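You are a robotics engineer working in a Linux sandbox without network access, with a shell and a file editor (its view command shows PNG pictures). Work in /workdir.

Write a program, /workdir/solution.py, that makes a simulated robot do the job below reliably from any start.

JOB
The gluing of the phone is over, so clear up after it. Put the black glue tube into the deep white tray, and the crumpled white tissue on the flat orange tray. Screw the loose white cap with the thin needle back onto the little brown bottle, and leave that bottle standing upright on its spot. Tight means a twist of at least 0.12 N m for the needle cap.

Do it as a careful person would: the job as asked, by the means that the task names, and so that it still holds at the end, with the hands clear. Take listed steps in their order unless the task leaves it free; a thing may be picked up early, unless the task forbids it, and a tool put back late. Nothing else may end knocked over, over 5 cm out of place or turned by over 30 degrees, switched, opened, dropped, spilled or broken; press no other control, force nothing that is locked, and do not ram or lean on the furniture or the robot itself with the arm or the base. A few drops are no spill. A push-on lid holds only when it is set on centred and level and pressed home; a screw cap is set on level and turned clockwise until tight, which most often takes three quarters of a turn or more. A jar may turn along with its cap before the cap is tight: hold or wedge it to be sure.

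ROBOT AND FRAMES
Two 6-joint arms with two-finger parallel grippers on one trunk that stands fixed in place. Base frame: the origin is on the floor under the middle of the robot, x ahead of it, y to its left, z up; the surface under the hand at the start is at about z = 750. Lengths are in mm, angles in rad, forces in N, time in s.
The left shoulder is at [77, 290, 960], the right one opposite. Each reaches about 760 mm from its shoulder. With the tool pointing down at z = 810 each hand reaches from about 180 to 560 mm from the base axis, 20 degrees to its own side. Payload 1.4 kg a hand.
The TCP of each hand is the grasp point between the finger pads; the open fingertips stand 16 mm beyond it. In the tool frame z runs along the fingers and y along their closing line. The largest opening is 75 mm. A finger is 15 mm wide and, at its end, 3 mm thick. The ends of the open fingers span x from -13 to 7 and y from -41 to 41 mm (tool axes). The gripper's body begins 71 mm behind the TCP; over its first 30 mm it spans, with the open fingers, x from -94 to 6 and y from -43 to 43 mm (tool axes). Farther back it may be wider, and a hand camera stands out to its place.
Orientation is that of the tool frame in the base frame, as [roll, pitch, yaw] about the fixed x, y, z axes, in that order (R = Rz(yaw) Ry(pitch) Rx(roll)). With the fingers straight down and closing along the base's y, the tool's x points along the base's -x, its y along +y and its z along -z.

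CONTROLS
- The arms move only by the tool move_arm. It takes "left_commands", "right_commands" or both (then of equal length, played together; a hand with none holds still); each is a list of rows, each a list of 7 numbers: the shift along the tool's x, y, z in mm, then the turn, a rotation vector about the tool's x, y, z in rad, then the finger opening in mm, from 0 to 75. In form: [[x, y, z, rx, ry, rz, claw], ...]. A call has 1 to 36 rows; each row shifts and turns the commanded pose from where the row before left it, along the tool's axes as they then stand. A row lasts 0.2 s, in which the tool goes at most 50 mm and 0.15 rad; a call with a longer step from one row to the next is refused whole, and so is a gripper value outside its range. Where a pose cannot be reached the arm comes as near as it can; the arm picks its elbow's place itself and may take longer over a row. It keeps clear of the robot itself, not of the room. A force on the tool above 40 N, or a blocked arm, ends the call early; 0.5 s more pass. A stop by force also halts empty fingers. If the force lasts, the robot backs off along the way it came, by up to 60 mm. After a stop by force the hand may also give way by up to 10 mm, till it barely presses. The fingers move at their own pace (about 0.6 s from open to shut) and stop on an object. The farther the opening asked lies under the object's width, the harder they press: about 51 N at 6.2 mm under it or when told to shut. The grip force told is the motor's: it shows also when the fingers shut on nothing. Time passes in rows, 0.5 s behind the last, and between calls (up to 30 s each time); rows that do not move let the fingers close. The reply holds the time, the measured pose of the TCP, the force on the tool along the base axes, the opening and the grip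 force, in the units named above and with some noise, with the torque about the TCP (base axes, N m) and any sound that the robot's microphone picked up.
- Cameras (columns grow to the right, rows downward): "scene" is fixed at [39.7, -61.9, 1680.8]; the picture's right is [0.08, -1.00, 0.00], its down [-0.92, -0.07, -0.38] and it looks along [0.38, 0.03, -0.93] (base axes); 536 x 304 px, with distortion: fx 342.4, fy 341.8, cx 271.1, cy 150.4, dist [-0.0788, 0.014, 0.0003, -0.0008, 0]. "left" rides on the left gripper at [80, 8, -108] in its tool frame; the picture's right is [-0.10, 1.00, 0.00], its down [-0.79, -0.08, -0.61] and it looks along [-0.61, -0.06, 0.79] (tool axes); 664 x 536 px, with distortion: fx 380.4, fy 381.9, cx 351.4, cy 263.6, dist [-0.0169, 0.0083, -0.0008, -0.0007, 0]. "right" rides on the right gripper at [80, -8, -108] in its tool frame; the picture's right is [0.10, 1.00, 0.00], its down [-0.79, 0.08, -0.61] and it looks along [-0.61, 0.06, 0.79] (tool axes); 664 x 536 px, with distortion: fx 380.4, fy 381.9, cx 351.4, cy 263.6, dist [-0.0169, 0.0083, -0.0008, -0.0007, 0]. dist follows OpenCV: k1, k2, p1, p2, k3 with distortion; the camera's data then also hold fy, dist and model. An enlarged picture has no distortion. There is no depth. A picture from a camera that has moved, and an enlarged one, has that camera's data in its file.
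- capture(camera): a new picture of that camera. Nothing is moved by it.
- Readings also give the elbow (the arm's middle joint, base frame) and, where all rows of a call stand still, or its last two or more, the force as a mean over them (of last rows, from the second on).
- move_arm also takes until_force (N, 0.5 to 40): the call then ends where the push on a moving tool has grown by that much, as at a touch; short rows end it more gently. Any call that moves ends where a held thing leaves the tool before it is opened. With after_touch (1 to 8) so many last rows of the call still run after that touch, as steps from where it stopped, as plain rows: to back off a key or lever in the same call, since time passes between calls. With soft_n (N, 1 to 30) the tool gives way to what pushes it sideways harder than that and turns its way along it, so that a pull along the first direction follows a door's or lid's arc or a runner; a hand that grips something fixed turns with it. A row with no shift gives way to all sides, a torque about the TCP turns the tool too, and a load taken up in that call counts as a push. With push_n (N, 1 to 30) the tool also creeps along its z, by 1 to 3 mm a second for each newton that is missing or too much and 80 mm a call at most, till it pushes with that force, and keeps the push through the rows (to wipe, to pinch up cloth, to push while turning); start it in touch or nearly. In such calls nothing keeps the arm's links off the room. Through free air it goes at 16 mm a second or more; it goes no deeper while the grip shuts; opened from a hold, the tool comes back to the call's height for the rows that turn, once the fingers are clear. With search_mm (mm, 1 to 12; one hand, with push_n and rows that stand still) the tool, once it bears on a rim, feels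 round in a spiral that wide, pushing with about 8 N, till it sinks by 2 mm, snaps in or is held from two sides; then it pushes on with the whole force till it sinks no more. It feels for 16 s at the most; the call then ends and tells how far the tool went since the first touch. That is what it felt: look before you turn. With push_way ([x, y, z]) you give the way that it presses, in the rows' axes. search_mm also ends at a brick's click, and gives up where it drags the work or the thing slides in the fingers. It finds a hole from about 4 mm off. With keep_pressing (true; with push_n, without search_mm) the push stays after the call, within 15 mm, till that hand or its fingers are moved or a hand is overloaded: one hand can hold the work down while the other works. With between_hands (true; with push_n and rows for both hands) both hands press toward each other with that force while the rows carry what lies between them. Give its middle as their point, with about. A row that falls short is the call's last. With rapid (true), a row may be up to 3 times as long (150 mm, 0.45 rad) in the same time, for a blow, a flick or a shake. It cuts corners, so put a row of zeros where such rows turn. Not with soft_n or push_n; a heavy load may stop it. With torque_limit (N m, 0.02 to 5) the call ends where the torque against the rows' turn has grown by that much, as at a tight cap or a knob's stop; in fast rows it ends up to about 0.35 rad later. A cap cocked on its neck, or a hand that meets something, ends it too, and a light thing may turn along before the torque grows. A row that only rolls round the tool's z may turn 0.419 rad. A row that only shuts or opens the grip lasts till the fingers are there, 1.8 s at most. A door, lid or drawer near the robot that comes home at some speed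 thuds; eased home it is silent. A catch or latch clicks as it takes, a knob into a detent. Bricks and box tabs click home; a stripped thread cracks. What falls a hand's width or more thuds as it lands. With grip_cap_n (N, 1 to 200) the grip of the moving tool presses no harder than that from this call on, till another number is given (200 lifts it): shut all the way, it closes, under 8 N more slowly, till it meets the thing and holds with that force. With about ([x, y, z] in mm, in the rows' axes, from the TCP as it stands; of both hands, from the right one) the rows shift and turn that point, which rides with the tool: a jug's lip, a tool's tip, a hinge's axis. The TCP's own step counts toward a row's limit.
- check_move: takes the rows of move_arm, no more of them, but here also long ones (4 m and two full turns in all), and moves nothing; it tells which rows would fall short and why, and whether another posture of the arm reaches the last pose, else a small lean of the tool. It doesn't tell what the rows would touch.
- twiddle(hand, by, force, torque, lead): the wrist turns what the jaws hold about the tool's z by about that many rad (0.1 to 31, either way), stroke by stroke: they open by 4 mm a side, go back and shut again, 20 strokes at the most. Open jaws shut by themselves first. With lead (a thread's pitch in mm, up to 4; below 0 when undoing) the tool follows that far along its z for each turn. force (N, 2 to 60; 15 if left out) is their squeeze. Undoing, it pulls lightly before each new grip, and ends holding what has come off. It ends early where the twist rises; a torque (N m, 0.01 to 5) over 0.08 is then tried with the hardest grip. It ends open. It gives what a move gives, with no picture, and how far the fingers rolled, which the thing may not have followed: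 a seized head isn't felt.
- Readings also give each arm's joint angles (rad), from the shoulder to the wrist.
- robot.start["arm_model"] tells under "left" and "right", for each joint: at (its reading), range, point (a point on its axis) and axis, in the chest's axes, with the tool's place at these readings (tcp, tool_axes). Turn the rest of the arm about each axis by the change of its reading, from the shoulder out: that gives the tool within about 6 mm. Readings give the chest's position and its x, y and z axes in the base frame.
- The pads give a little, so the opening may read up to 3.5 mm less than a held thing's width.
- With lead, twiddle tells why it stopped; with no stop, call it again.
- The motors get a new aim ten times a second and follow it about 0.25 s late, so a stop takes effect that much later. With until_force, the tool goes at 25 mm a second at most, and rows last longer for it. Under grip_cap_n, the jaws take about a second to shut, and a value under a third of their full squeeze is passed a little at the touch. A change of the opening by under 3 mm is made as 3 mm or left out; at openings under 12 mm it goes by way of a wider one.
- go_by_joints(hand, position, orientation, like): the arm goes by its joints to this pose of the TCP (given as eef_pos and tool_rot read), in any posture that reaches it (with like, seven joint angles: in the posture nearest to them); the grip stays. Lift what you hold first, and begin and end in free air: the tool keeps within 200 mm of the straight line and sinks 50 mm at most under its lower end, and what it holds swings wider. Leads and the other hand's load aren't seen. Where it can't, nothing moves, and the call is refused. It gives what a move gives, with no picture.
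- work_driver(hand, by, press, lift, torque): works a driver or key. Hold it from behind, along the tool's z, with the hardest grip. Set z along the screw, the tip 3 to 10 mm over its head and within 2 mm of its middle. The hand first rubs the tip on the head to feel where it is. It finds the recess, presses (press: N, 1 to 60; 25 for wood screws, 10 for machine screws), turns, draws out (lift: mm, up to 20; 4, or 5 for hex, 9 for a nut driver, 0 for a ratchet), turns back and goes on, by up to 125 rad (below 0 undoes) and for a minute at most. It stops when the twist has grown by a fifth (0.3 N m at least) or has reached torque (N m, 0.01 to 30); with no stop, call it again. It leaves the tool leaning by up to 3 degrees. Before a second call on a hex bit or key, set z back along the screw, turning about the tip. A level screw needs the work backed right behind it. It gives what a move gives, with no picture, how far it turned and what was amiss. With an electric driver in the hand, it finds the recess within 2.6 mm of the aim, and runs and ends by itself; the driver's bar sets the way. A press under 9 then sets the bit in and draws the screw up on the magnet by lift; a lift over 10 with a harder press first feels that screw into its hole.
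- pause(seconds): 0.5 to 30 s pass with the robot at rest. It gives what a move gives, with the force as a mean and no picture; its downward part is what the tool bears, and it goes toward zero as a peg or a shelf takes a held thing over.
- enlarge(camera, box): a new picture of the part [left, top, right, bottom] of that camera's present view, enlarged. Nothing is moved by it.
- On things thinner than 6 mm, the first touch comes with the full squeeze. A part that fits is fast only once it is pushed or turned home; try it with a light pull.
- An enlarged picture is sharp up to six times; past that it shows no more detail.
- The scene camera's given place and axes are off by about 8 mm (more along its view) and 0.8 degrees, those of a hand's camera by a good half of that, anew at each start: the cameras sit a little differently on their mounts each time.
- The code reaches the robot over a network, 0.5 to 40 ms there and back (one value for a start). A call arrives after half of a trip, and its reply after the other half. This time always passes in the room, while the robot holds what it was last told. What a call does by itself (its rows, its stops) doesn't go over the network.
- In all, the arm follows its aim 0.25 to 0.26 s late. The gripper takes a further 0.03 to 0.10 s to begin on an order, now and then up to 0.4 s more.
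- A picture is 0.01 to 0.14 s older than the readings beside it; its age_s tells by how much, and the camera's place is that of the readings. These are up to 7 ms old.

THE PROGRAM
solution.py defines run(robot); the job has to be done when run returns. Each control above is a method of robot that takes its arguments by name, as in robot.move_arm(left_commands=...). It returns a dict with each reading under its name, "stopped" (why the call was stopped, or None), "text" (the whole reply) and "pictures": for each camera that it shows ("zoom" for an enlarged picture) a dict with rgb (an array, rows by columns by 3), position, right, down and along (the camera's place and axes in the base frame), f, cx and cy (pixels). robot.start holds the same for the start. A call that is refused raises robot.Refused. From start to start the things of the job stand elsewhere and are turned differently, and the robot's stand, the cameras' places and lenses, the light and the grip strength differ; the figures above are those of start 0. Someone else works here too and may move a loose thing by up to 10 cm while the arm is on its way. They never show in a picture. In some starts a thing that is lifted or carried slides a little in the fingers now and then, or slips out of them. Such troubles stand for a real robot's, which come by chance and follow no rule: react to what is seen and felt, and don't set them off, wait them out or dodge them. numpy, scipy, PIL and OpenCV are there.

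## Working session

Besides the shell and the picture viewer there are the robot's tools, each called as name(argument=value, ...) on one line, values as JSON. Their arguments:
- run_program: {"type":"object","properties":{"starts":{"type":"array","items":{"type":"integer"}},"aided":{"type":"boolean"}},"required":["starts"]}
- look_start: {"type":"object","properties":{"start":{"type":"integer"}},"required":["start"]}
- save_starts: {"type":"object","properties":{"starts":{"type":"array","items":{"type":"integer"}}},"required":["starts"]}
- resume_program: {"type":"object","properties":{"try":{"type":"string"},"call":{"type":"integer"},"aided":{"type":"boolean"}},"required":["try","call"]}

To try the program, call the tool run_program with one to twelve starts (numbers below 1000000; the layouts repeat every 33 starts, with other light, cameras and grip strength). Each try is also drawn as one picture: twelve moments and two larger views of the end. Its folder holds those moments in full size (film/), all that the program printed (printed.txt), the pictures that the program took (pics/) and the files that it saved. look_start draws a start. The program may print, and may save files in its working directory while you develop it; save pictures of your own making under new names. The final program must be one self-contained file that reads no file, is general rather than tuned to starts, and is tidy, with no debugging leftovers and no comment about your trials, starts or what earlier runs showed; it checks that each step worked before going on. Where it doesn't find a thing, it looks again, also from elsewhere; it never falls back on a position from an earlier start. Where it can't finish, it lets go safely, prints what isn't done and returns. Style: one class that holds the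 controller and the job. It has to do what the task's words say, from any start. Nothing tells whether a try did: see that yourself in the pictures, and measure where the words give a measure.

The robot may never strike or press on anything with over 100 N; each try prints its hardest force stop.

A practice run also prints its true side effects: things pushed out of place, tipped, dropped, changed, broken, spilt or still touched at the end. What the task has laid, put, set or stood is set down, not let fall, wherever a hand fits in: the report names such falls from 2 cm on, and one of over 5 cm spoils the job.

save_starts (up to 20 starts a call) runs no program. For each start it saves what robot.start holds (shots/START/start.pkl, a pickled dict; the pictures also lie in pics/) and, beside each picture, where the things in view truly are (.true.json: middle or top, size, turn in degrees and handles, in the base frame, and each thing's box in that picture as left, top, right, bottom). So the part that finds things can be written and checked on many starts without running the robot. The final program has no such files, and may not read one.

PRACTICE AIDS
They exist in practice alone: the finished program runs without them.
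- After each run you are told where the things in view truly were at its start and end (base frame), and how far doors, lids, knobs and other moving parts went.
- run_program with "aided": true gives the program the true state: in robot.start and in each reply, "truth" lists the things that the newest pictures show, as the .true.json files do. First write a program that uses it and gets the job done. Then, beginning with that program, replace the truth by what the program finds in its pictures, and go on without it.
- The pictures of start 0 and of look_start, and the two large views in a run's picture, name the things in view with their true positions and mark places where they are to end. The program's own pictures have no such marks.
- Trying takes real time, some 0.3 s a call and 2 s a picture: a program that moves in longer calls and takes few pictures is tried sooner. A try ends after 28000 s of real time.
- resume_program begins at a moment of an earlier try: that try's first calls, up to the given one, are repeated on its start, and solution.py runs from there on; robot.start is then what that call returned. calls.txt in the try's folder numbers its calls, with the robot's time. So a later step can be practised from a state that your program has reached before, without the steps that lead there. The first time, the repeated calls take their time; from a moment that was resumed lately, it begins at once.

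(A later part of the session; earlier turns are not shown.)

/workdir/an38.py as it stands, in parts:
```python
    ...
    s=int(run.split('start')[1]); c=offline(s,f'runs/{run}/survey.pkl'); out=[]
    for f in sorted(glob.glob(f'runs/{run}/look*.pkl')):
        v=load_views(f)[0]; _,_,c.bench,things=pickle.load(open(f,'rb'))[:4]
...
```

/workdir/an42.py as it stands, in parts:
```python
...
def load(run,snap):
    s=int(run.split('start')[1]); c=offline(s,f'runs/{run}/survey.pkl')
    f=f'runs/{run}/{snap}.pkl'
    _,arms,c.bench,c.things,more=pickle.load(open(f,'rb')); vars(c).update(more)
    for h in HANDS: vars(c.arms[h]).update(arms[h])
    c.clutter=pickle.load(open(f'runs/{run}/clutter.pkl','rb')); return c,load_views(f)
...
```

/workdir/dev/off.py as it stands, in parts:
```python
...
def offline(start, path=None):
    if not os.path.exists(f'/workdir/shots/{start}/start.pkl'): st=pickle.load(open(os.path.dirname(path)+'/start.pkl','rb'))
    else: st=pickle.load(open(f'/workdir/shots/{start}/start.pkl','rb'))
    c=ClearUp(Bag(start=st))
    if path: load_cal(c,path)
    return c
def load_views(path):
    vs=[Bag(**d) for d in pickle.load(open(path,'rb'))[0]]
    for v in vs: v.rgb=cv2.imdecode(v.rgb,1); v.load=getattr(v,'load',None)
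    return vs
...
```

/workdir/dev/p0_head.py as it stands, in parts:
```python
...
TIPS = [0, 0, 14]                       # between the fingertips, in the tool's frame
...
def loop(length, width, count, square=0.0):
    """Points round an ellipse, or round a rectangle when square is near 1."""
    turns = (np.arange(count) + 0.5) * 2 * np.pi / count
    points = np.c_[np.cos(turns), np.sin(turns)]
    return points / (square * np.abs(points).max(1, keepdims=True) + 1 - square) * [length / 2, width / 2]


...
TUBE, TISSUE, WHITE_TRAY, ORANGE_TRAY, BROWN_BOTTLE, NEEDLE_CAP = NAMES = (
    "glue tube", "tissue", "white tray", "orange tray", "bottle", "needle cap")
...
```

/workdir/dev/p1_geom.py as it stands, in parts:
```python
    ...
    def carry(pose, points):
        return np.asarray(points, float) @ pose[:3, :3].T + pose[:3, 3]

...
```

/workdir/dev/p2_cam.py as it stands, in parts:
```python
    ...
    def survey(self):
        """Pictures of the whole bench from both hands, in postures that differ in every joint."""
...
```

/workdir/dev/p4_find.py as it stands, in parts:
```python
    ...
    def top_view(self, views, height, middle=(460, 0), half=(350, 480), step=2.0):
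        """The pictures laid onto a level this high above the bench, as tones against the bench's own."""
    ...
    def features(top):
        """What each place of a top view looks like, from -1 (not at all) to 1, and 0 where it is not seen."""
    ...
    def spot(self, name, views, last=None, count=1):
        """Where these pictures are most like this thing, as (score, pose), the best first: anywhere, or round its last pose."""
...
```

```bash
cd /workdir && cat dev/e16.py dev/e17.py | cut -c1-200; cat dev/r1.py dev/r2.py; for r in 019 020 021 022 023 024 025; do grep -l -i tissue runs/${r}_start0/printed.txt; done
```

```text
def tt(c,names=('tissue','black glue','parts tray')):
    c.state.update(c.robot.capture(camera='scene'))
    t=c.state['truth']; t = t['things'] if isinstance(t, dict) else t
    for x in t:
        if any(n in x['name'] for n in names) and 'cap' not in x['name']: print('    ',{k:v for k,v in x.items() if k not in('box','size')})
def run(robot):
    c=resumed(robot,0,'cal/0.pkl'); c.bench=743; h='left'; sh=np.array([-6,-2,0])
    def at(p,z,hd,pitch=0): return c.tool([p[0]+sh[0],p[1]+sh[1],c.bench+z],np.radians(hd),np.radians(pitch))
    def pic(n,p,span=150):
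        cv2.imwrite(n+'.png',c.zoom(h,np.array([p[0],p[1],p[2]]),span).rgb[...,::-1])
    p=[262,240]
    c.swing(h,at(p,100,39)); c.line(h,at(p,40,39),pace=.5); c.settle(h,at(p,40,39),1.5); pic('a0',[*p,755])
    print(c.line(h,at(p,18,39),pace=.2)); c.settle(h,at(p,18,39),1); say(c,h,'down'); pic('a1',[*p,755]); tt(c,('tissue',))
    for o in (55,40,25,10,0):
        c.grip(h,o,grip_cap_n=15); say(c,h,f'grip{o}')
    pic('a2',[*p,755]); tt(c,('tissue',))
    c.line(h,at(p,80,39),pace=.4); say(c,h,'up'); pic('a3',c.carry(c.true_tool(h),[0,0,10])); tt(c,('tissue',))
    q=[238,-104]
    c.swing(h,at([250,60],90,30)); tt(c)
    q=truth(c,'silicone parts tray')['centre']
    c.swing(h,at(q,80,30)); say(c,h,'over');  tt(c); q=truth(c,'silicone parts tray')['centre']; pic('a4',c.carry(c.true_tool(h),[0,0,30]),200)
    c.line(h,at(q,50,30),pace=.4); c.line(h,at(q,31,30),pace=.2); c.settle(h,at(q,31,30),1.5); say(c,h,'put'); tt(c)
    c.grip(h,70); say(c,h,'open'); pic('a5',c.carry(c.true_tool(h),[0,0,10])); c.line(h,at(q,100,30),pace=.4); pic('a6',[*q[:2],755]); tt(c)
    p=np.array([321,116]); hd=-30.5; d=np.array([np.cos(np.radians(hd)),np.sin(np.radians(hd))]); p=p-5*d
    c.arms[h].opening=55
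    c.swing(h,at(p,100,hd)); c.line(h,at(p,45,hd),pace=.5); c.settle(h,at(p,45,hd),1.5); pic('b0',[*p,755],180)
    print(c.line(h,at(p,19,hd),pace=.2)); c.settle(h,at(p,19,hd),1); say(c,h,'down'); pic('b1',[*p,755],180)
    c.grip(h,0,grip_cap_n=20); say(c,h,'grip'); tt(c,('black glue',))
    c.line(h,at(p,80,hd),pace=.4); say(c,h,'up'); pic('b2',c.carry(c.true_tool(h),[0,0,10]),180); tt(c,('black glue',))
    q=[515,45]
    c.swing(h,at(q,80,-80,5)); say(c,h,'over'); tt(c,('black glue',))
    print(c.line(h,at(q,25,-80,5),pace=.2)); c.settle(h,at(q,25,-80,5),1.5); say(c,h,'put'); tt(c,('black glue',)); pic('b3',c.carry(c.true_tool(h),[0,0,10]),220)
    c.grip(h,45); c.line(h,at(q,100,-80,5),pace=.4); tt(c,('black glue',)); pic('b4',[*q,755],250)
def run(robot):
    c=resumed(robot,0,'cal/0.pkl'); c.bench=745; sh=np.array([-6,-2,0])
    def at(p,z,hd,pitch=0): return c.tool([p[0]+sh[0],p[1]+sh[1],c.bench+z],np.radians(hd),np.radians(pitch))
    def pic(n,p,span=150):
        cv2.imwrite(n+'.png',c.zoom(h,np.array([p[0],p[1],p[2]]),span).rgb[...,::-1])
    for h,ps in (('right',[(250,-300,0),(400,-160,0),(400,40,60),(250,30,60)]),('left',[(400,-130,-50),(400,40,-30),(250,30,-50),(380,200,0),(250,340,0)])):
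        c.arms[h].opening=20
        for *p,hd in ps:
            try:
                c.swing(h,at(p,110,hd)); c.line(h,at(p,26,hd),pace=.5,rest=1); z0=c.true_tool(h)[2,3]
                c.play(h,[],rest=8,push_n=3); print(h,p,round(z0-16,1),'touch',round(c.true_tool(h)[2,3]-16,1),c.state[h+'_ft_force'])
                c.line(h,at(p,110,hd))
            except Setback as e: print(e)
        c.park(h)
    p=[262,240]; c.arms[h].opening=75
    c.swing(h,at(p,100,39)); c.line(h,at(p,28,39),pace=.5); c.settle(h,at(p,28,39),1.5); 
    c.play(h,[],rest=8,push_n=3); say(c,h,'down'); pic('a1',[*p,755]); tt(c,('tissue',))
    T=c.true_tool(h); unload(c,h); say(c,h,'unl'); c.line(h,c.shifted(T,[0,0,2]),pace=.2,rest=1); say(c,h,'raised')
    for o in (55,40,25,0):
        c.grip(h,o,grip_cap_n=20); say(c,h,f'grip{o}')
    pic('a2',[*p,755]); tt(c,('tissue',))
    c.line(h,at(p,80,39),pace=.4); say(c,h,'up'); pic('a3',c.carry(c.true_tool(h),[0,0,10])); tt(c,('tissue',))
    c.swing(h,at([250,60],90,30)); tt(c,('tissue','parts'))
    q=truth(c,'silicone parts tray')['centre']
    c.swing(h,at(q,80,30)); say(c,h,'over');  tt(c,('tissue','parts')); q=truth(c,'silicone parts tray')['centre']; pic('a4',c.carry(c.true_tool(h),[0,0,30]),200)
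    c.line(h,at(q,50,30),pace=.4); c.line(h,at(q,31,30),pace=.2); c.settle(h,at(q,31,30),1.5); say(c,h,'put'); tt(c,('tissue',))
    c.grip(h,75); say(c,h,'open'); pic('a5',c.carry(c.true_tool(h),[0,0,10])); c.line(h,at(q,100,30),pace=.4); pic('a6',[*q[:2],755]); tt(c,('tissue','parts'))
def run(robot):
    c=resume(robot,'025_start0','f007'); print(c.persist(c.attend,c.cap_bottle,tries=3)); c.retire()
def zz(c):
    c.state.update(c.robot.capture(camera='scene')); return truth(c,'crumpled tissue')['centre']
def run(robot):
    c=resume(robot,'033_start3','look23'); h='left'; c.arms[h].lead=np.zeros(6); c.arms[h].opening=75
    home=c.true_tool(h)
    for k,op in enumerate((46,42,38,34,34,30,30)):
        c.grip(h,op,grip_cap_n=28); c.call('pause',seconds=.5); s=c.state; a=(s[h+'_opening'],s[h+'_gripper_force'])
        st=c.play(h,c.postures(h,[c.raised(h,home,25)]),pace=.3,rest=1); s=c.state; b=(s[h+'_opening'],s[h+'_gripper_force'])
        st2=c.play(h,c.postures(h,[c.raised(h,home,60),c.shifted(c.raised(h,home,60),[-80,0,0]),c.raised(h,home,25)]),rest=1); s=c.state
        print(op,a,b,(s[h+'_opening'],s[h+'_gripper_force']),st and st[:60],st2 and st2[:60],zz(c))
        if k in(2,4): cv2.imwrite(f't{k}.png',c.look(h).rgb[...,::-1])
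        c.line(h,c.shifted(home,1*UP),pace=.3,rest=1)
        for o in (55,75): c.grip(h,o)
runs/019_start0/printed.txt
runs/021_start0/printed.txt
runs/022_start0/printed.txt
runs/023_start0/printed.txt
runs/024_start0/printed.txt
runs/025_start0/printed.txt
```

```bash
cd /workdir && for r in 019_start0 021_start0 022_start0 034_start3 035_start3 036_start3 037_start3 038_start3; do echo == $r; cat runs/$r/printed.txt runs/$r/log.txt 2>/dev/null | cut -c1-230 | head -24; done
```

```text
== 019_start0
Traceback (most recent call last):
  File "solution.py", line 689, in run
    v=c.look(h); out.append(v); z=c.zoom(h,np.array([*pos,753]),130); cv2.imwrite(f'{name}{k}.png',z.rgb[...,::-1]); tr(c,('tissue','tube'))
                                                                                                                     ~~^^^^^^^^^^^^^^^^^^^^^
  File "solution.py", line 670, in tr
    print('   ',[(x['name'],x['centre'],x['yaw'],x.get('tilt')) for x in t if any(n in x['name'] for n in names)])
                                        ~^^^^^^^
KeyError: 'yaw'
== 021_start0
    [('black glue tube', [321.0, 116.0, 760.0], -154.0, 84), ('crumpled tissue', [262.0, 240.0, 758.0], None, None), ('cap of the black glue tube', [270.0, 146.0, 766.0], -154.0, 84)]
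    [('black glue tube', [321.0, 116.0, 760.0], -154.0, 84), ('crumpled tissue', [262.0, 240.0, 758.0], None, None), ('cap of the black glue tube', [270.0, 146.0, 766.0], -154.0, 84)]
    [('black glue tube', [321.0, 116.0, 760.0], -154.0, 84), ('crumpled tissue', [262.0, 240.0, 758.0], None, None), ('cap of the black glue tube', [270.0, 146.0, 766.0], -154.0, 84)]
    [('black glue tube', [321.0, 116.0, 760.0], -154.0, 84), ('crumpled tissue', [262.0, 240.0, 758.0], None, None), ('cap of the black glue tube', [270.0, 146.0, 766.0], -154.0, 84)]
    [('black glue tube', [321.0, 116.0, 760.0], -154.0, 84), ('crumpled tissue', [262.0, 240.0, 758.0], None, None), ('cap of the black glue tube', [270.0, 146.0, 766.0], -154.0, 84)]
    [('black glue tube', [321.0, 116.0, 760.0], -154.0, 84), ('crumpled tissue', [262.0, 240.0, 758.0], None, None), ('cap of the black glue tube', [270.0, 146.0, 766.0], -154.0, 84)]
the left arm does not reach [510.  33. 843.]
{'name': 'black glue tube', 'centre': [321.0, 116.0, 760.0], 'size': [26.0, 39.0, 139.0], 'yaw': -154.0, 'tilt': 84, 'foot_top_z': [737.0, 783.0]}
{'name': 'white tray', 'top': [521.0, 33.0, 753.0], 'size': [200.0, 112.0], 'yaw': 90.0}
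{'name': 'crumpled tissue', 'centre': [262.0, 240.0, 758.0], 'corners': [[229.0, 237.0, 758.0], [243.0, 208.0, 758.0], [302.0, 246.0, 758.0], [270.0, 279.0, 756.0]], 'top_z': 770.0}
{'name': 'white tray', 'centre': [521.0, 33.0, 766.0], 'size': [215.0, 125.0, 32.0], 'yaw': 90.0, 'tilt': 0, 'foot_top_z': [750.0, 782.0]}
{'name': 'white glue tube', 'centre': [647.0, 18.0, 763.0], 'size': [26.0, 39.0, 139.0], 'yaw': 30.0, 'tilt': 86, 'foot_top_z': [743.0, 783.0]}
{'name': 'cap of the white glue tube', 'centre': [648.0, 78.0, 767.0], 'size': [14.0, 12.0, 27.0], 'yaw': 30.0, 'tilt': 86, 'foot_top_z': [759.0, 776.0]}
== 022_start0
None
down t=81.3 left [256.1 238.5 763.3]  F [0.5, -0.1, 24.5] T [0.71, 0.69, -0.08] op 74.9 0.2
     {'name': 'crumpled tissue', 'centre': [262.0, 240.0, 758.0], 'corners': [[229.0, 237.0, 758.0], [243.0, 208.0, 758.0], [302.0, 246.0, 758.0], [270.0, 279.0, 756.0]], 'top_z': 770.0}
grip55 t=87.0 left [254.  240.1 763.2]  F [1.0, 1.5, 25.4] T [0.15, 0.31, -0.09] op 66.7 9.3
grip40 t=92.8 left [253.9 240.1 763.2]  F [0.0, 2.4, 23.7] T [0.11, 0.24, 0.04] op 65.7 10.2
grip25 t=98.5 left [253.9 240.1 763.2]  F [-0.3, 2.1, 24.1] T [0.16, 0.31, 0.01] op 65.7 10.0
grip10 t=104.2 left [253.8 240.1 763.2]  F [0.4, 2.6, 23.7] T [0.22, 0.35, -0.04] op 65.3 8.9
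grip0 t=109.9 left [253.8 240.2 763.2]  F [0.0, 2.9, 25.9] T [0.16, 0.34, -0.03] op 64.4 9.5
     {'name': 'crumpled tissue', 'centre': [262.0, 240.0, 758.0], 'corners': [[229.0, 237.0, 758.0], [243.0, 208.0, 758.0], [302.0, 246.0, 758.0], [270.0, 279.0, 756.0]], 'top_z': 770.0}
up t=111.3 left [257.7 236.  809.3]  F [-0.1, 1.3, -3.2] T [-0.06, -0.07, -0.06] op 50.5 0.1
     {'name': 'crumpled tissue', 'centre': [264.0, 238.0, 758.0], 'corners': [[231.0, 235.0, 758.0], [246.0, 206.0, 758.0], [304.0, 245.0, 758.0], [272.0, 277.0, 756.0]], 'top_z': 770.0}
     {'name': 'black glue tube', 'centre': [321.0, 116.0, 760.0], 'yaw': -154.0, 'tilt': 84, 'foot_top_z': [737.0, 783.0]}
     {'name': 'crumpled tissue', 'centre': [264.0, 238.0, 758.0], 'corners': [[231.0, 235.0, 758.0], [246.0, 206.0, 758.0], [304.0, 245.0, 758.0], [272.0, 277.0, 756.0]], 'top_z': 770.0}
     {'name': 'silicone parts tray', 'centre': [238.0, -104.0, 755.0], 'yaw': 30.0, 'tilt': 0, 'foot_top_z': [750.0, 761.0]}
over t=114.8 left [ 233.1 -105.9  817.1]  F [-4.2, 7.9, 1.5] T [-0.03, -0.05, -0.06] op 0.0 0.0
     {'name': 'black glue tube', 'centre': [321.0, 116.0, 760.0], 'yaw': -154.0, 'tilt': 84, 'foot_top_z': [737.0, 783.0]}
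     {'name': 'crumpled tissue', 'centre': [264.0, 238.0, 758.0], 'corners': [[231.0, 235.0, 758.0], [246.0, 206.0, 758.0], [304.0, 245.0, 758.0], [272.0, 277.0, 756.0]], 'top_z': 770.0}
     {'name': 'silicone parts tray', 'centre': [238.0, -104.0, 755.0], 'yaw': 30.0, 'tilt': 0, 'foot_top_z': [750.0, 761.0]}
put t=121.5 left [ 233.2 -107.3  775.6]  F [1.7, -3.1, -2.4] T [0.0, -0.02, 0.03] op 0.0 0.0
     {'name': 'black glue tube', 'centre': [321.0, 116.0, 760.0], 'yaw': -154.0, 'tilt': 84, 'foot_top_z': [737.0, 783.0]}
     {'name': 'crumpled tissue', 'centre': [264.0, 238.0, 758.0], 'corners': [[231.0, 235.0, 758.0], [246.0, 206.0, 758.0], [304.0, 245.0, 758.0], [272.0, 277.0, 756.0]], 'top_z': 770.0}
     {'name': 'silicone parts tray', 'centre': [238.0, -104.0, 755.0], 'yaw': 30.0, 'tilt': 0, 'foot_top_z': [750.0, 761.0]}
open t=122.8 left [ 233.  -107.6  775.6]  F [1.8, -2.6, -0.4] T [0.01, -0.03, 0.02] op 69.6 0.0
     {'name': 'black glue tube', 'centre': [321.0, 116.0, 760.0], 'yaw': -154.0, 'tilt': 84, 'foot_top_z': [737.0, 783.0]}
== 034_start3
t: 0.0
left_eef_pos: [299.6, 150.5, 999.1]
left_tool_rot: [3.138, 0.009, 3.14]
left_ft_force: [0.1, 0.0, 0.3]
left_torque: [0.02, -0.03, -0.03]
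left_opening: 74.9
left_gripper_force: 0.0
left_joint angles: [0.489, 0.18, 0.0, 1.552, 1.403, 1.578, 0.487]
left_elbow: [119.9, 268.0, 1220.1]
right_eef_pos: [319.1, -99.3, 973.5]
right_tool_rot: [-3.136, 0.005, -3.138]
right_ft_force: [0.0, -0.9, -0.9]
right_torque: [0.0, -0.02, -0.01]
right_opening: 74.9
right_gripper_force: 0.0
right_joint angles: [0.59, 0.353, 0.0, 1.433, 1.354, 1.578, 0.585]
right_elbow: [152.1, -238.0, 1208.0]
chest position: [0.0, -0.1, 960.0]
chest axes: [[1.0, -0.0002, 0.0], [0.0002, 1.0, 0.0], [0.0, 0.0, 1.0]]
taken
[681.94 284.62 746.85]
[622.6, 263.8, 897.2] [0.063, 1.154, 0.0, 0.386, 1.18, 1.632, 0.237] [-8.0, 1.4, -0.5]
taken
[632.72 283.   746.85]
== 035_start3
213.6 [621.0, 264.2, 894.5] [0.063, 1.154, 0.0, 0.394, 1.18, 1.632, 0.237] t: 213.6
left_eef_pos: [621.0, 264.2, 894.5]
left_tool_rot: [-3.098, 0.414, -2.946]
left_ft_force: [-8.7, 0.5, -1.8]
left_torque: [-0.05, -0.07, 0.01]
left_opening: 74.9
left_gripper_force: 0.1
left_joint angles: [0.063, 1.154, 0.0, 0.394, 1.18, 1.632, 0.237]
left_elbow: [321.1, 283.0, 1066.9]
right
None 0.043 [504.4 253.6 961. ] [697.29 286.24 746.85]
None 0.043 [504.5 253.6 961.1] [546.55 298.41 746.85]
None 0.043 [504.4 253.6 961. ] [676.98 284.71 746.85]
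None 0.043 [504.4 253.6 961. ] [669.87 283.77 746.85]
None 0.043 [504.4 253.6 961. ] [663.41 283.32 746.85]
None 0.043 [504.3 253.6 960.9] [658.14 283.26 746.85]
None 0.043 [504.4 253.6 961. ] [652.54 282.86 746.85]
None 0.043 [504.4 253.6 961. ] [647.1  283.22 746.85]
== 036_start3
Traceback (most recent call last):
  File "solution.py", line 1607, in run
    test(f'x{x} pace{pace}',c.tool([x,279,882],np.radians(14),np.radians(20)),pace)
    ~~~~^^^^^^^^^^^^^^^^^^^^^^^^^^^^^^^^^^^^^^^^^^^^^^^^^^^^^^^^^^^^^^^^^^^^^^^^^^^
  File "solution.py", line 1600, in test
    t0=c.state['t']; c.travel(h,pose,pace); t1=c.state['t']
                     ~~~~~~~~^^^^^^^^^^^^^
  File "solution.py", line 928, in travel
    here, start, end = self.true_tool(hand), self.joints(hand), self.solve_or_fail(hand, goal)
                                                                ~~~~~~~~~~~~~~~~~~^^^^^^^^^^^^
  File "solution.py", line 222, in solve_or_fail
    raise Setback(f"the {hand} arm does not reach {pose[:3, 3].round()}")
<run_path>.Setback: the left arm does not reach [609. 279. 882.]
== 037_start3
x600 pace1 dur 4.5 [ 4. 59. 37. 60. 94. 14.] dq [ 0.   0.2 -0.3  0.2 -0.1 -0. ] shift [0.7 0.7]
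x600 pace0.5 dur 6.7 [ 4. 58. 40. 59. 94. 14.] dq [ 0.  -0.1  0.2 -0.1  0.   0. ] shift [0.7 0.4]
x580 pace1 dur 4.8 [ 4. 52. 53. 53. 94. 14.] dq [ 0.  -0.   0.  -0.  -0.  -0.1] shift [ 0.6 -0.1]
x540 pace1 dur 3.9 [ 4. 38. 73. 44. 94. 14.] dq [ 0.  -0.   0.1 -0.   0.   0. ] shift [0.6 0.1]
x450 pace1 dur 3.2 [  5.  19. 104.  33.  94.  15.] dq [ 0. -0.  0. -0.  0.  0.] shift [0.6 0.4]
back dur 3.0 [ -8. -17. 120.  65.  87. -10.] dq [-0. -0.  0. -0. -0. -0.] shift [0.5 0.1]
roll dur 5.4 [ 11.  15. 104.  57.  88. 108.] dq [ 0. -0.  0. -0.  0.  0.] shift [0.3 0. ]
unroll dur 6.4 [ 22.  27.  88.  61.  88. -41.] dq [0. 0. 0. 0. 0. 0.] shift [ 0.5 -0. ]
== 038_start3
far 0.55 dur 3.6 [ 4. 63. 30. 63. 93. 14.] dq [ 0.  -0.2  0.3 -0.2  0.  -0. ] shift [  4.2 -32.6] [-8.7, 1.8, -2.4]
far 0.45 dur 3.9 [ 4. 64. 28. 64. 94. 14.] dq [ 0.   0.1 -0.3  0.1  0.1  0. ] shift [  4.2 -31.3] [-8.8, 1.4, -2.2]
far 0.35 dur 4.0 [ 4. 67. 20. 68. 94. 14.] dq [0.  0.5 0.1 1.  0.  0. ] shift [  6.4 -56.4] [-10.1, 1.6, -2.0]
near 0.55 dur 1.4 [ 4. 60. 34. 61. 94. 14.] dq [ 0.  -0.1  0.2 -0.1  0.1 -0. ] shift [0.5 0.6] [-10.3, 1.7, -2.5]
near 0.45 dur 1.5 [ 4. 64. 28. 65. 94. 14.] dq [ 0.   0.2 -1.2  0.5  0.1  0.1] shift [  5.8 -52.2] [-8.7, 0.9, -1.9]
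near 0.35 dur 1.9 [ 3. 66. 22. 67. 94. 14.] dq [-0.   0.3 -1.   0.4 -0.   0.1] shift [  8.3 -79.5] [-8.1, -0.1, 0.1]
near 0.25 dur 1.9 [ 3. 65. 23. 67. 94. 14.] dq [ 0.  -0.3 -0.  -0.2 -0.  -0. ] shift [  8.4 -65.9] [-8.7, 0.0, 0.3]
leave dur 1.8 [ 3. 54. 50. 54. 94. 14.] dq [ 0.  -0.2  0.8 -0.5 -0.1 -0. ] shift [148.9 -12.3] [13.3, -1.2, 1.1]
slow .35 dur 1.7 [ 3. 65. 21. 67. 94. 14.] dq [ 0.  -0.   1.2 -0.1  0.  -0. ] shift [  7.3 -70.5] [-7.8, 0.6, -1.2]
```

```bash
cd /workdir && for r in 023_start0 024_start0 025_start0 ; do echo == $r; cat runs/$r/printed.txt runs/$r/log.txt 2>/dev/null | grep -v "^left\|^right\|^chest" | grep -i "grip\|tissue\|up t" | cut -c1-200 | head -16; done; for r in 040_start3 041_start3; do echo == $r;  cat runs/$r/printed.txt runs/$r/log.txt 2>/dev/null | cut -c1-230 | head -24; done
```

```text
== 023_start0
     crumpled tissue [262.0, 240.0, 758.0] [[229.0, 237.0, 758.0], [243.0, 208.0, 758.0], [302.0, 246.0, 758.0], [270.0, 279.0, 756.0]] 770.0
grip55 t=137.7 left [260.7 237.1 768.9]  F [0.2, 0.6, -1.2] T [-0.01, -0.03, -0.04] op 52.8 0.3
grip40 t=139.4 left [260.9 237.2 769. ]  F [0.1, -0.4, -2.1] T [0.01, -0.01, -0.02] op 38.9 2.5
grip25 t=141.2 left [261.5 237.  769.1]  F [0.1, 0.0, 0.0] T [0.04, 0.01, -0.01] op 25.1 4.5
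grip0 t=142.9 left [261.6 237.  769. ]  F [-0.1, -0.7, 0.5] T [0.03, 0.05, 0.0] op 12.9 15.5
     crumpled tissue [269.0, 234.0, 760.0] [[235.0, 220.0, 767.0], [250.0, 200.0, 766.0], [305.0, 240.0, 759.0], [289.0, 268.0, 757.0]] 776.0
up t=144.3 left [255.2 238.7 825.2]  F [0.3, -0.3, -4.9] T [-0.08, -0.08, -0.07] op 0.3 42.8
     crumpled tissue [260.0, 225.0, 799.0] [[225.0, 215.0, 808.0], [255.0, 195.0, 788.0], [296.0, 224.0, 780.0], [281.0, 258.0, 805.0]] 820.0
     crumpled tissue [245.0, 47.0, 807.0] [[209.0, 42.0, 817.0], [235.0, 17.0, 796.0], [280.0, 40.0, 789.0], [270.0, 76.0, 813.0]] 828.0
     crumpled tissue [234.0, -115.0, 797.0] [[199.0, -123.0, 805.0], [201.0, -135.0, 798.0], [267.0, -113.0, 779.0], [261.0, -90.0, 805.0]] 823.0
     crumpled tissue [235.0, -123.0, 765.0] [[201.0, -118.0, 771.0], [204.0, -145.0, 766.0], [272.0, -124.0, 767.0], [256.0, -91.0, 767.0]] 777.0
     crumpled tissue [248.0, -144.0, 769.0] [[213.0, -152.0, 780.0], [240.0, -174.0, 753.0], [285.0, -127.0, 766.0], [275.0, -116.0, 775.0]] 791.0
== 024_start0
57.1 bench 744.8 {'glue tube': '(309,117,0|147)', 'tissue': '(252,241,0|32)', 'white tray': '(510,33,0|90)', 'orange tray': '(229,-105,0|31)', 'bottle': '(340,-252,0|0)', 'needle cap': '(346,-47,3|57)
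86.3 grip (309,119,19|h-32 p-1 r-0) 31.0 24.7 [1.3, -0.3, 0.4]
176.0 grip (306,121,22|h-33 p30 r-0) 30.4 24.4 [1.0, 0.8, -1.0]
== 025_start0
57.1 bench 743.4 {'glue tube': '(309,118,0|148)', 'tissue': '(252,242,0|33)', 'white tray': '(510,36,0|90)', 'orange tray': '(229,-103,0|31)', 'bottle': '(341,-252,0|-0)', 'needle cap': '(346,-47,3|57
87.5 grip (309,119,20|h-32 p-0 r-0) 31.0 25.2 [-0.6, -0.7, -0.9]
114.0 see tissue 0.73 (252,243,0|34) d [0. 1.]
115.8 see tissue 0.65 (242,350,0|29) d [-10. 107.]
125.7 see tissue 0.86 (252,243,0|34) d [-0.  0.]
140.6 grip (254,244,23|h49 p-0 r-0) 25.4 2.8 [0.5, -0.8, -2.3]
177.7 see tissue 0.74 (240,-97,0|-60) d [ 2. -1.]
197.1 grip (345,-45,19|h50 p2 r0) 17.5 50.8 [-1.5, -2.7, 1.7]
306.5 grip (339,-255,61|h-250 p0 r0) 17.2 51.1 [2.5, 1.3, 0.3]
333.8 grip (352,-254,62|h70 p0 r0) 17.2 51.3 [-1.1, -0.6, 1.6]
366.7 grip (353,-252,61|h70 p0 r0) 17.2 50.7 [4.4, 0.6, -0.1]
== 040_start3
     crumpled tissue [638.0, 267.0, 758.0] [[613.0, 289.0, 758.0], [602.0, 258.0, 758.0], [671.0, 243.0, 758.0], [671.0, 289.0, 756.0]] 770.0
26 (25.2, 4.1) (25.2, 2.5) None
     crumpled tissue [637.0, 267.0, 790.0] [[601.0, 271.0, 789.0], [601.0, 252.0, 791.0], [671.0, 256.0, 791.0], [669.0, 290.0, 795.0]] 806.0
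     crumpled tissue [636.0, 272.0, 758.0] [[609.0, 291.0, 758.0], [601.0, 260.0, 758.0], [670.0, 250.0, 758.0], [668.0, 295.0, 756.0]] 770.0
26 (24.8, 2.6) (24.8, 3.1) None
     crumpled tissue [636.0, 267.0, 791.0] [[598.0, 270.0, 791.0], [600.0, 252.0, 794.0], [670.0, 260.0, 792.0], [666.0, 292.0, 792.0]] 807.0
     crumpled tissue [636.0, 269.0, 758.0] [[608.0, 288.0, 758.0], [600.0, 256.0, 758.0], [670.0, 248.0, 758.0], [667.0, 293.0, 756.0]] 770.0
20 (20.2, 4.7) (20.2, 3.1) stopped in row 2 (left hand): the held thing left the tool; the commanded pose is now the measured one
     crumpled tissue [633.0, 267.0, 775.0] [[596.0, 269.0, 777.0], [598.0, 251.0, 776.0], [668.0, 260.0, 774.0], [663.0, 290.0, 774.0]] 790.0
     crumpled tissue [638.0, 269.0, 758.0] [[609.0, 285.0, 758.0], [604.0, 253.0, 758.0], [674.0, 251.0, 758.0], [666.0, 296.0, 756.0]] 770.0
14 (14.4, 8.8) (13.3, 1.5) stopped in row 3 (left hand): the held thing left the tool; the commanded pose is now the measured one
     crumpled tissue [641.0, 264.0, 762.0] [[608.0, 276.0, 765.0], [604.0, 254.0, 761.0], [672.0, 241.0, 761.0], [672.0, 284.0, 767.0]] 777.0
     crumpled tissue [643.0, 268.0, 758.0] [[613.0, 282.0, 758.0], [610.0, 250.0, 758.0], [681.0, 252.0, 758.0], [670.0, 296.0, 756.0]] 770.0
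8 (6.8, 0.2) (6.8, 0.0) None
     crumpled tissue [643.0, 262.0, 758.0] [[610.0, 263.0, 758.0], [620.0, 232.0, 758.0], [683.0, 263.0, 758.0], [656.0, 299.0, 757.0]] 770.0
     crumpled tissue [650.0, 244.0, 758.0] [[616.0, 233.0, 759.0], [631.0, 212.0, 758.0], [690.0, 250.0, 760.0], [657.0, 282.0, 763.0]] 769.0
0 (0.0, 48.0) (0.0, 47.6) None
     crumpled tissue [642.0, 258.0, 770.0] [[607.0, 252.0, 773.0], [649.0, 228.0, 783.0], [682.0, 261.0, 766.0], [649.0, 293.0, 763.0]] 790.0
     crumpled tissue [653.0, 237.0, 758.0] [[650.0, 276.0, 759.0], [622.0, 224.0, 758.0], [645.0, 200.0, 758.0], [690.0, 254.0, 759.0]] 770.0
== 041_start3
46 (45.4, 1.8) (45.4, 0.6) (45.4, 0.7) None None [630.0, 267.0, 765.0]
42 (41.4, 0.6) (41.4, 0.4) (41.4, 0.6) None None [628.0, 264.0, 767.0]
38 (37.8, 1.0) (37.8, 0.9) (37.8, 1.0) None None [632.0, 265.0, 766.0]
34 (33.8, 1.6) (33.8, 1.5) (33.8, 1.0) None None [638.0, 264.0, 762.0]
34 (32.8, 1.9) (32.4, 0.9) (32.4, 0.6) None None [642.0, 263.0, 773.0]
30 (28.8, 2.2) (28.4, 1.4) (28.4, 1.4) None None [642.0, 263.0, 771.0]
30 (30.2, 0.2) (30.2, 0.7) (30.2, 0.0) None None [648.0, 257.0, 758.0]
```

```bash
cd /workdir && cat an23.py an39.py dev/off.py; ls runs/045_start23 | tr '\n' ' '; ls runs/045_start23/pics | head -80 | tr '\n' ' '
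```

```text
exec(open('/workdir/dev/off.py').read())
run=sys.argv[1]; c=offline(int(run.split('start')[1]),f'runs/{run}/survey.pkl')
ims=[]
for n in sys.argv[2:]:
    f=f'runs/{run}/look{int(n):02d}.pkl'; v=load_views(f)[0]; things=pickle.load(open(f,'rb'))[3]; c.bench=pickle.load(open(f,'rb'))[2]
    im=v.rgb.copy()
    for name,p in things.items():
        k=KINDS[name]; pts=np.c_[rim(k.size[0],k.size[1],5,6),np.full(len(rim(k.size[0],k.size[1],5,6)),k.level)]
        for u in c.project(v,c.carry(p,pts)):
            if np.abs(u).max()<2000: cv2.circle(im,tuple(np.int32(u)),1,(255,0,0),-1)
    cv2.putText(im,n,(10,30),0,1,(255,255,0),2)
    ims.append(im[...,::-1])
while len(ims)%3: ims.append(ims[0]*0)
S=np.vstack([np.hstack(ims[i:i+3]) for i in range(0,len(ims),3)])
cv2.imwrite('s.png',cv2.resize(S,None,fx=.7,fy=.7,interpolation=cv2.INTER_AREA))
exec(open('/workdir/dev/off.py').read())
run=sys.argv[1]; name=NAMES[int(sys.argv[2])]; s=int(run.split('start')[1]); c=offline(s,f'runs/{run}/survey.pkl'); fs=[f'runs/{run}/look{int(n):02d}.pkl' for n in sys.argv[4:]]
vs=[load_views(f)[0] for f in fs]; _,_,c.bench,c.things=pickle.load(open(fs[0],'rb'))[:4]; last=c.things[name]
for sc,p in c.spot(name,vs,last,4): print(round(sc,2),p[:2,3],np.degrees(c.bearing(p[:3,0])).round())
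top=c.top_view(vs,KINDS[name].level,last[:2,3],np.array([210,210]),1.5)
im=np.clip(np.exp(top.tones)*200,0,255).astype(np.uint8)*top.seen[...,None]
ft=c.features(top)
cv2.imwrite('s.png',np.hstack([im[...,::-1]]+[np.dstack([(ft[k]*127+128).astype(np.uint8)]*3) for k in sys.argv[3].split(',')]))
import glob, json, os, sys
src=''.join(open(f).read() for f in sorted(glob.glob('/workdir/dev/p?_*.py')))+open('/workdir/dev/dbg.py').read()
exec(compile(src,'main','exec'))
def offline(start, path=None):
    if not os.path.exists(f'/workdir/shots/{start}/start.pkl'): st=pickle.load(open(os.path.dirname(path)+'/start.pkl','rb'))
    else: st=pickle.load(open(f'/workdir/shots/{start}/start.pkl','rb'))
    c=ClearUp(Bag(start=st))
    if path: load_cal(c,path)
    return c
def load_views(path):
    vs=[Bag(**d) for d in pickle.load(open(path,'rb'))[0]]
    for v in vs: v.rgb=cv2.imdecode(v.rgb,1); v.load=getattr(v,'load',None)
    return vs
def load_pic(c,h,f):
    p=json.load(open(f[:-4]+'.json')); p['rgb']=cv2.imread(f)[...,::-1]
    T=c.camera_reading(p)@np.linalg.inv(c.arms[h].given_mount)
    c.state[h+'_eef_pos']=T[:3,3]; c.state[h+'_tool_rot']=Rotation.from_matrix(T[:3,:3]).as_euler('xyz')
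    return c.view_of(h,p)
TN=dict(zip(NAMES,('black glue tube','crumpled tissue','white tray','silicone parts tray','needle cap','needle bottle')))
LAY=pickle.load(open('/workdir/layouts.pkl','rb'))
def where(s,n):
    x=LAY[s%33][TN[n]]; return np.array((x.get('centre') or x['top'])[:2]),x.get('yaw',0)
OFF=True
def recal(run):
    s=int(run.split('start')[1]); f=f'/workdir/runs/{run}/survey.pkl'; c=offline(s) if s<33 else offline(s,f); vs=load_views(f)
    for a in c.arms.values(): a.offsets=np.zeros(6); a.mount=a.given_mount
    for v in vs: v.tool=c.true_tool(v.hand,v.angles); v.pose=v.tool@c.arms[v.hand].mount
    c.calibrate(vs); return s,c,vs
calls.txt clutter.pkl f001.pkl f001_loose.png f002.pkl f002_loose.png f003.pkl f003_loose.png f004.pkl f004_loose.png f005.pkl f005_held.png f006.pkl f006_loose.png f007.pkl f007_loose.png f008.pkl f008_loose.png f009.pkl f009_loose.png f010.pkl f010_held.png f011.pkl f011_held.png f012.pkl f012_bottle.png f013.pkl f013_held.png f014.pkl f014_bottle.png f015.pkl f015_held.png f016.pkl f016_bottle.png f017.pkl f017_held.png f018.pkl f018_bottle.png f019.pkl f019_held.png f020.pkl f020_bottle.png f021.pkl f021_held.png f022.pkl f022_bottle.png f023.pkl f023_held.png f024.pkl f024_bottle.png f025.pkl f025_held.png f026.pkl f026_bottle.png f027.pkl f027_held.png f028.pkl f028_bottle.png f029.pkl f029_held.png f030.pkl f030_bottle.png f031.pkl f031_held.png f032.pkl f032_bottle.png f033.pkl f033_held.png f034.pkl f034_bottle.png f035.pkl f035_held.png f036.pkl f036_bottle.png f037.pkl f037_held.png f038.pkl f038_bottle.png f039.pkl f039_held.png f040.pkl f040_bottle.png f041.pkl f041_held.png f042.pkl f042_bottle.png f043.pkl f043_held.png f044.pkl f044_bottle.png f045.pkl f045_held.png f046.pkl f046_bottle.png f047.pkl f047_bottle.png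 f048.pkl f048_capped.png f049.pkl f049_bottle.png f050.pkl f050_capped.png f051.pkl f051_bottle.png f052.pkl f052_capped.png f053.pkl f053_bottle.png f054.pkl f054_capped.png f055.pkl f055_bottle.png f056.pkl f056_capped.png f057.pkl f057_capped.png f058.pkl f058_capped.png f059.pkl f059_capped.png f060.pkl f060_capped.png f061.pkl f061_capped.png f062.pkl f062_bottle.png f063.pkl f063_capped.png film film.png log.txt look01.pkl look02.pkl look03.pkl look04.pkl look05.pkl look06.pkl look07.pkl look08.pkl look09.pkl look10.pkl look11.pkl look12.pkl look13.pkl look14.pkl look15.pkl look16.pkl look17.pkl look18.pkl look19.pkl look20.pkl look21.pkl look22.pkl look23.pkl look24.pkl look25.pkl look26.pkl look27.pkl look28.pkl look29.pkl look30.pkl look31.pkl look32.pkl look33.pkl look34.pkl pics printed.txt solution.py start.pkl survey.pkl 000_left.json 000_left.png 000_right.json 000_right.png 000_scene.json 000_scene.png 004_left.json 004_left.png 006_left.json 006_left.png 009_left.json 009_left.png 011_left.json 011_left.png 014_left.json 014_left.png 016_left.json 016_left.png 018_left.json 018_left.png 021_left.json 021_left.png 024_left.json 024_left.png 028_right.json 028_right.png 030_right.json 030_right.png 033_right.json 033_right.png 035_right.json 035_right.png 038_right.json 038_right.png 040_right.json 040_right.png 042_right.json 042_right.png 045_right.json 045_right.png 048_right.json 048_right.png 053_left.json 053_left.png 055_left.json 055_left.png 063_left.json 063_left.png 065_left.json 065_left.png 083_left.json 083_left.png 085_left.json 085_left.png 109_left.json 109_left.png 112_left.json 112_left.png 114_left.json 114_left.png 138_left.json 138_left.png 142_right.json 142_right.png 144_right.json 144_right.png 158_right.json 158_right.png 160_right.json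 160_right.png 163_right.json 163_right.png 165_right.json 165_right.png 167_right.json 167_right.png 179_right.json 179_right.png 180_right.json 180_right.png 
```

```bash
cd /workdir && python an23.py 045_start23 12 13 14 15 16 17 18 19 20 21 22 23
```

```text
(no output)
```

View /workdir/s.png

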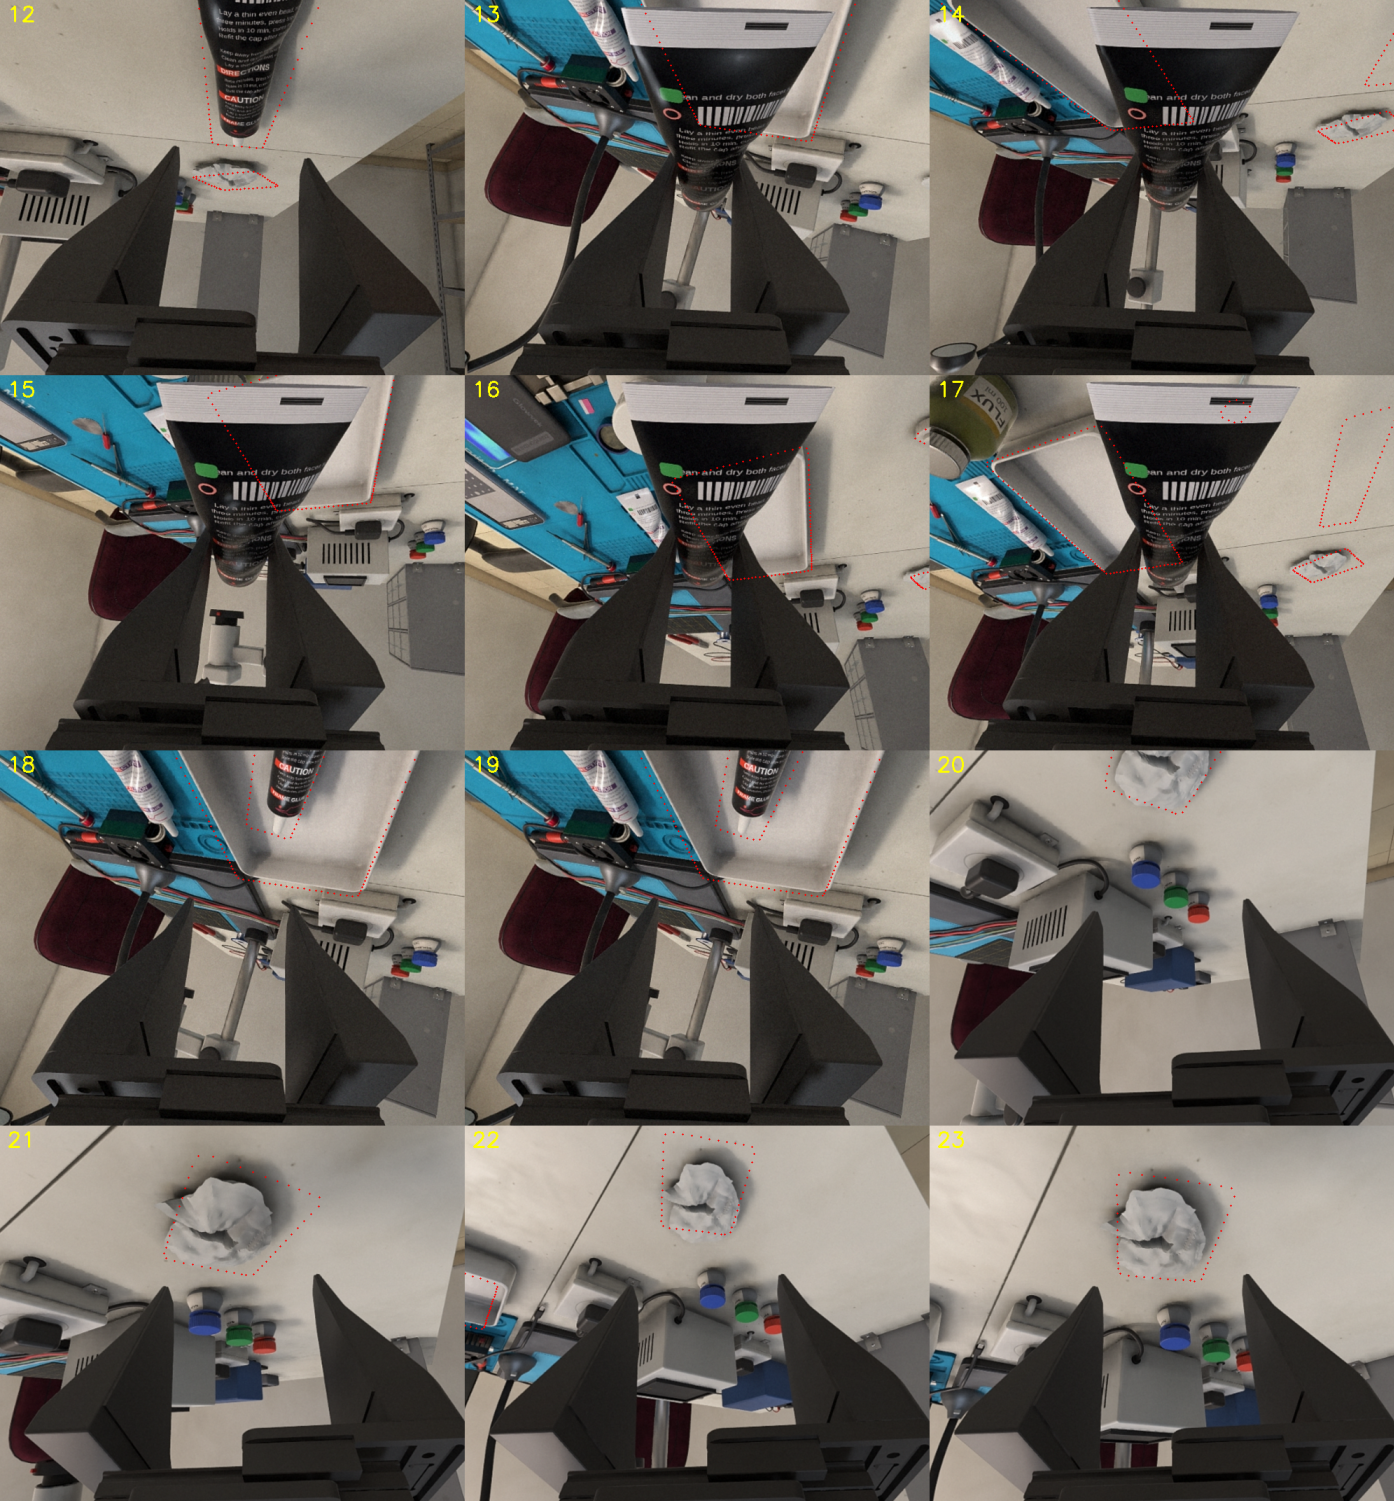

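```bash
cd /workdir && cat > an50.py <<'E'
exec(open('/workdir/dev/off.py').read())
# tissue top views from the looks that were used for it
rows=[]
for run in sys.argv[1:]:
    s=int(run.split('start')[1]); c=offline(s,f'runs/{run}/survey.pkl')
    sv=pickle.load(open(f'runs/{run}/survey.pkl','rb')); home=sv[3][TISSUE]
    ims=[]
    for f in sorted(glob.glob(f'runs/{run}/look*.pkl')):
        v=load_views(f)[0]; _,_,c.bench,c.things=pickle.load(open(f,'rb'))[:4]
        if TISSUE not in c.things or v.load: continue
        last=c.things[TISSUE]
        if np.linalg.norm(c.carry(v.tool,TIPS)[:2]-last[:2,3])>110 or v.opening<60: continue
        try: sc,p=c.spot(TISSUE,[v],last)[0]
        except Setback: continue
        top=c.top_view([v],12,last[:2,3],np.array([80,80]),1.0)
        im=(np.clip(np.exp(top.tones)*200,0,255).astype(np.uint8)*top.seen[...,None])[...,::-1].copy()
        ft=c.features(top)
        for u in c.carry(p,np.c_[loop(80,64,40),np.zeros(40)])[:,:2]-top.corner: cv2.circle(im,tuple(np.int32(u)),1,(0,0,255),-1)
        cv2.putText(im,'%s %s %.2f'%(run[-4:],f[-6:-4],sc),(2,12),0,.4,(0,255,0),1)
        ims.append(np.hstack([im,np.dstack([(ft[k]*127+128).astype(np.uint8) for k in ('white','rough','white')])]))
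        if len(ims)==4: break
    while len(ims)<4: ims.append(np.zeros((160,320,3),np.uint8))
    rows.append(np.hstack(ims))
cv2.imwrite('s.png',np.vstack(rows))
E
python an50.py 045_start23 045_start13 045_start5 045_start20 043_start22 043_start15 043_start27 042_start14 042_start2
```

```text
(no output)
```

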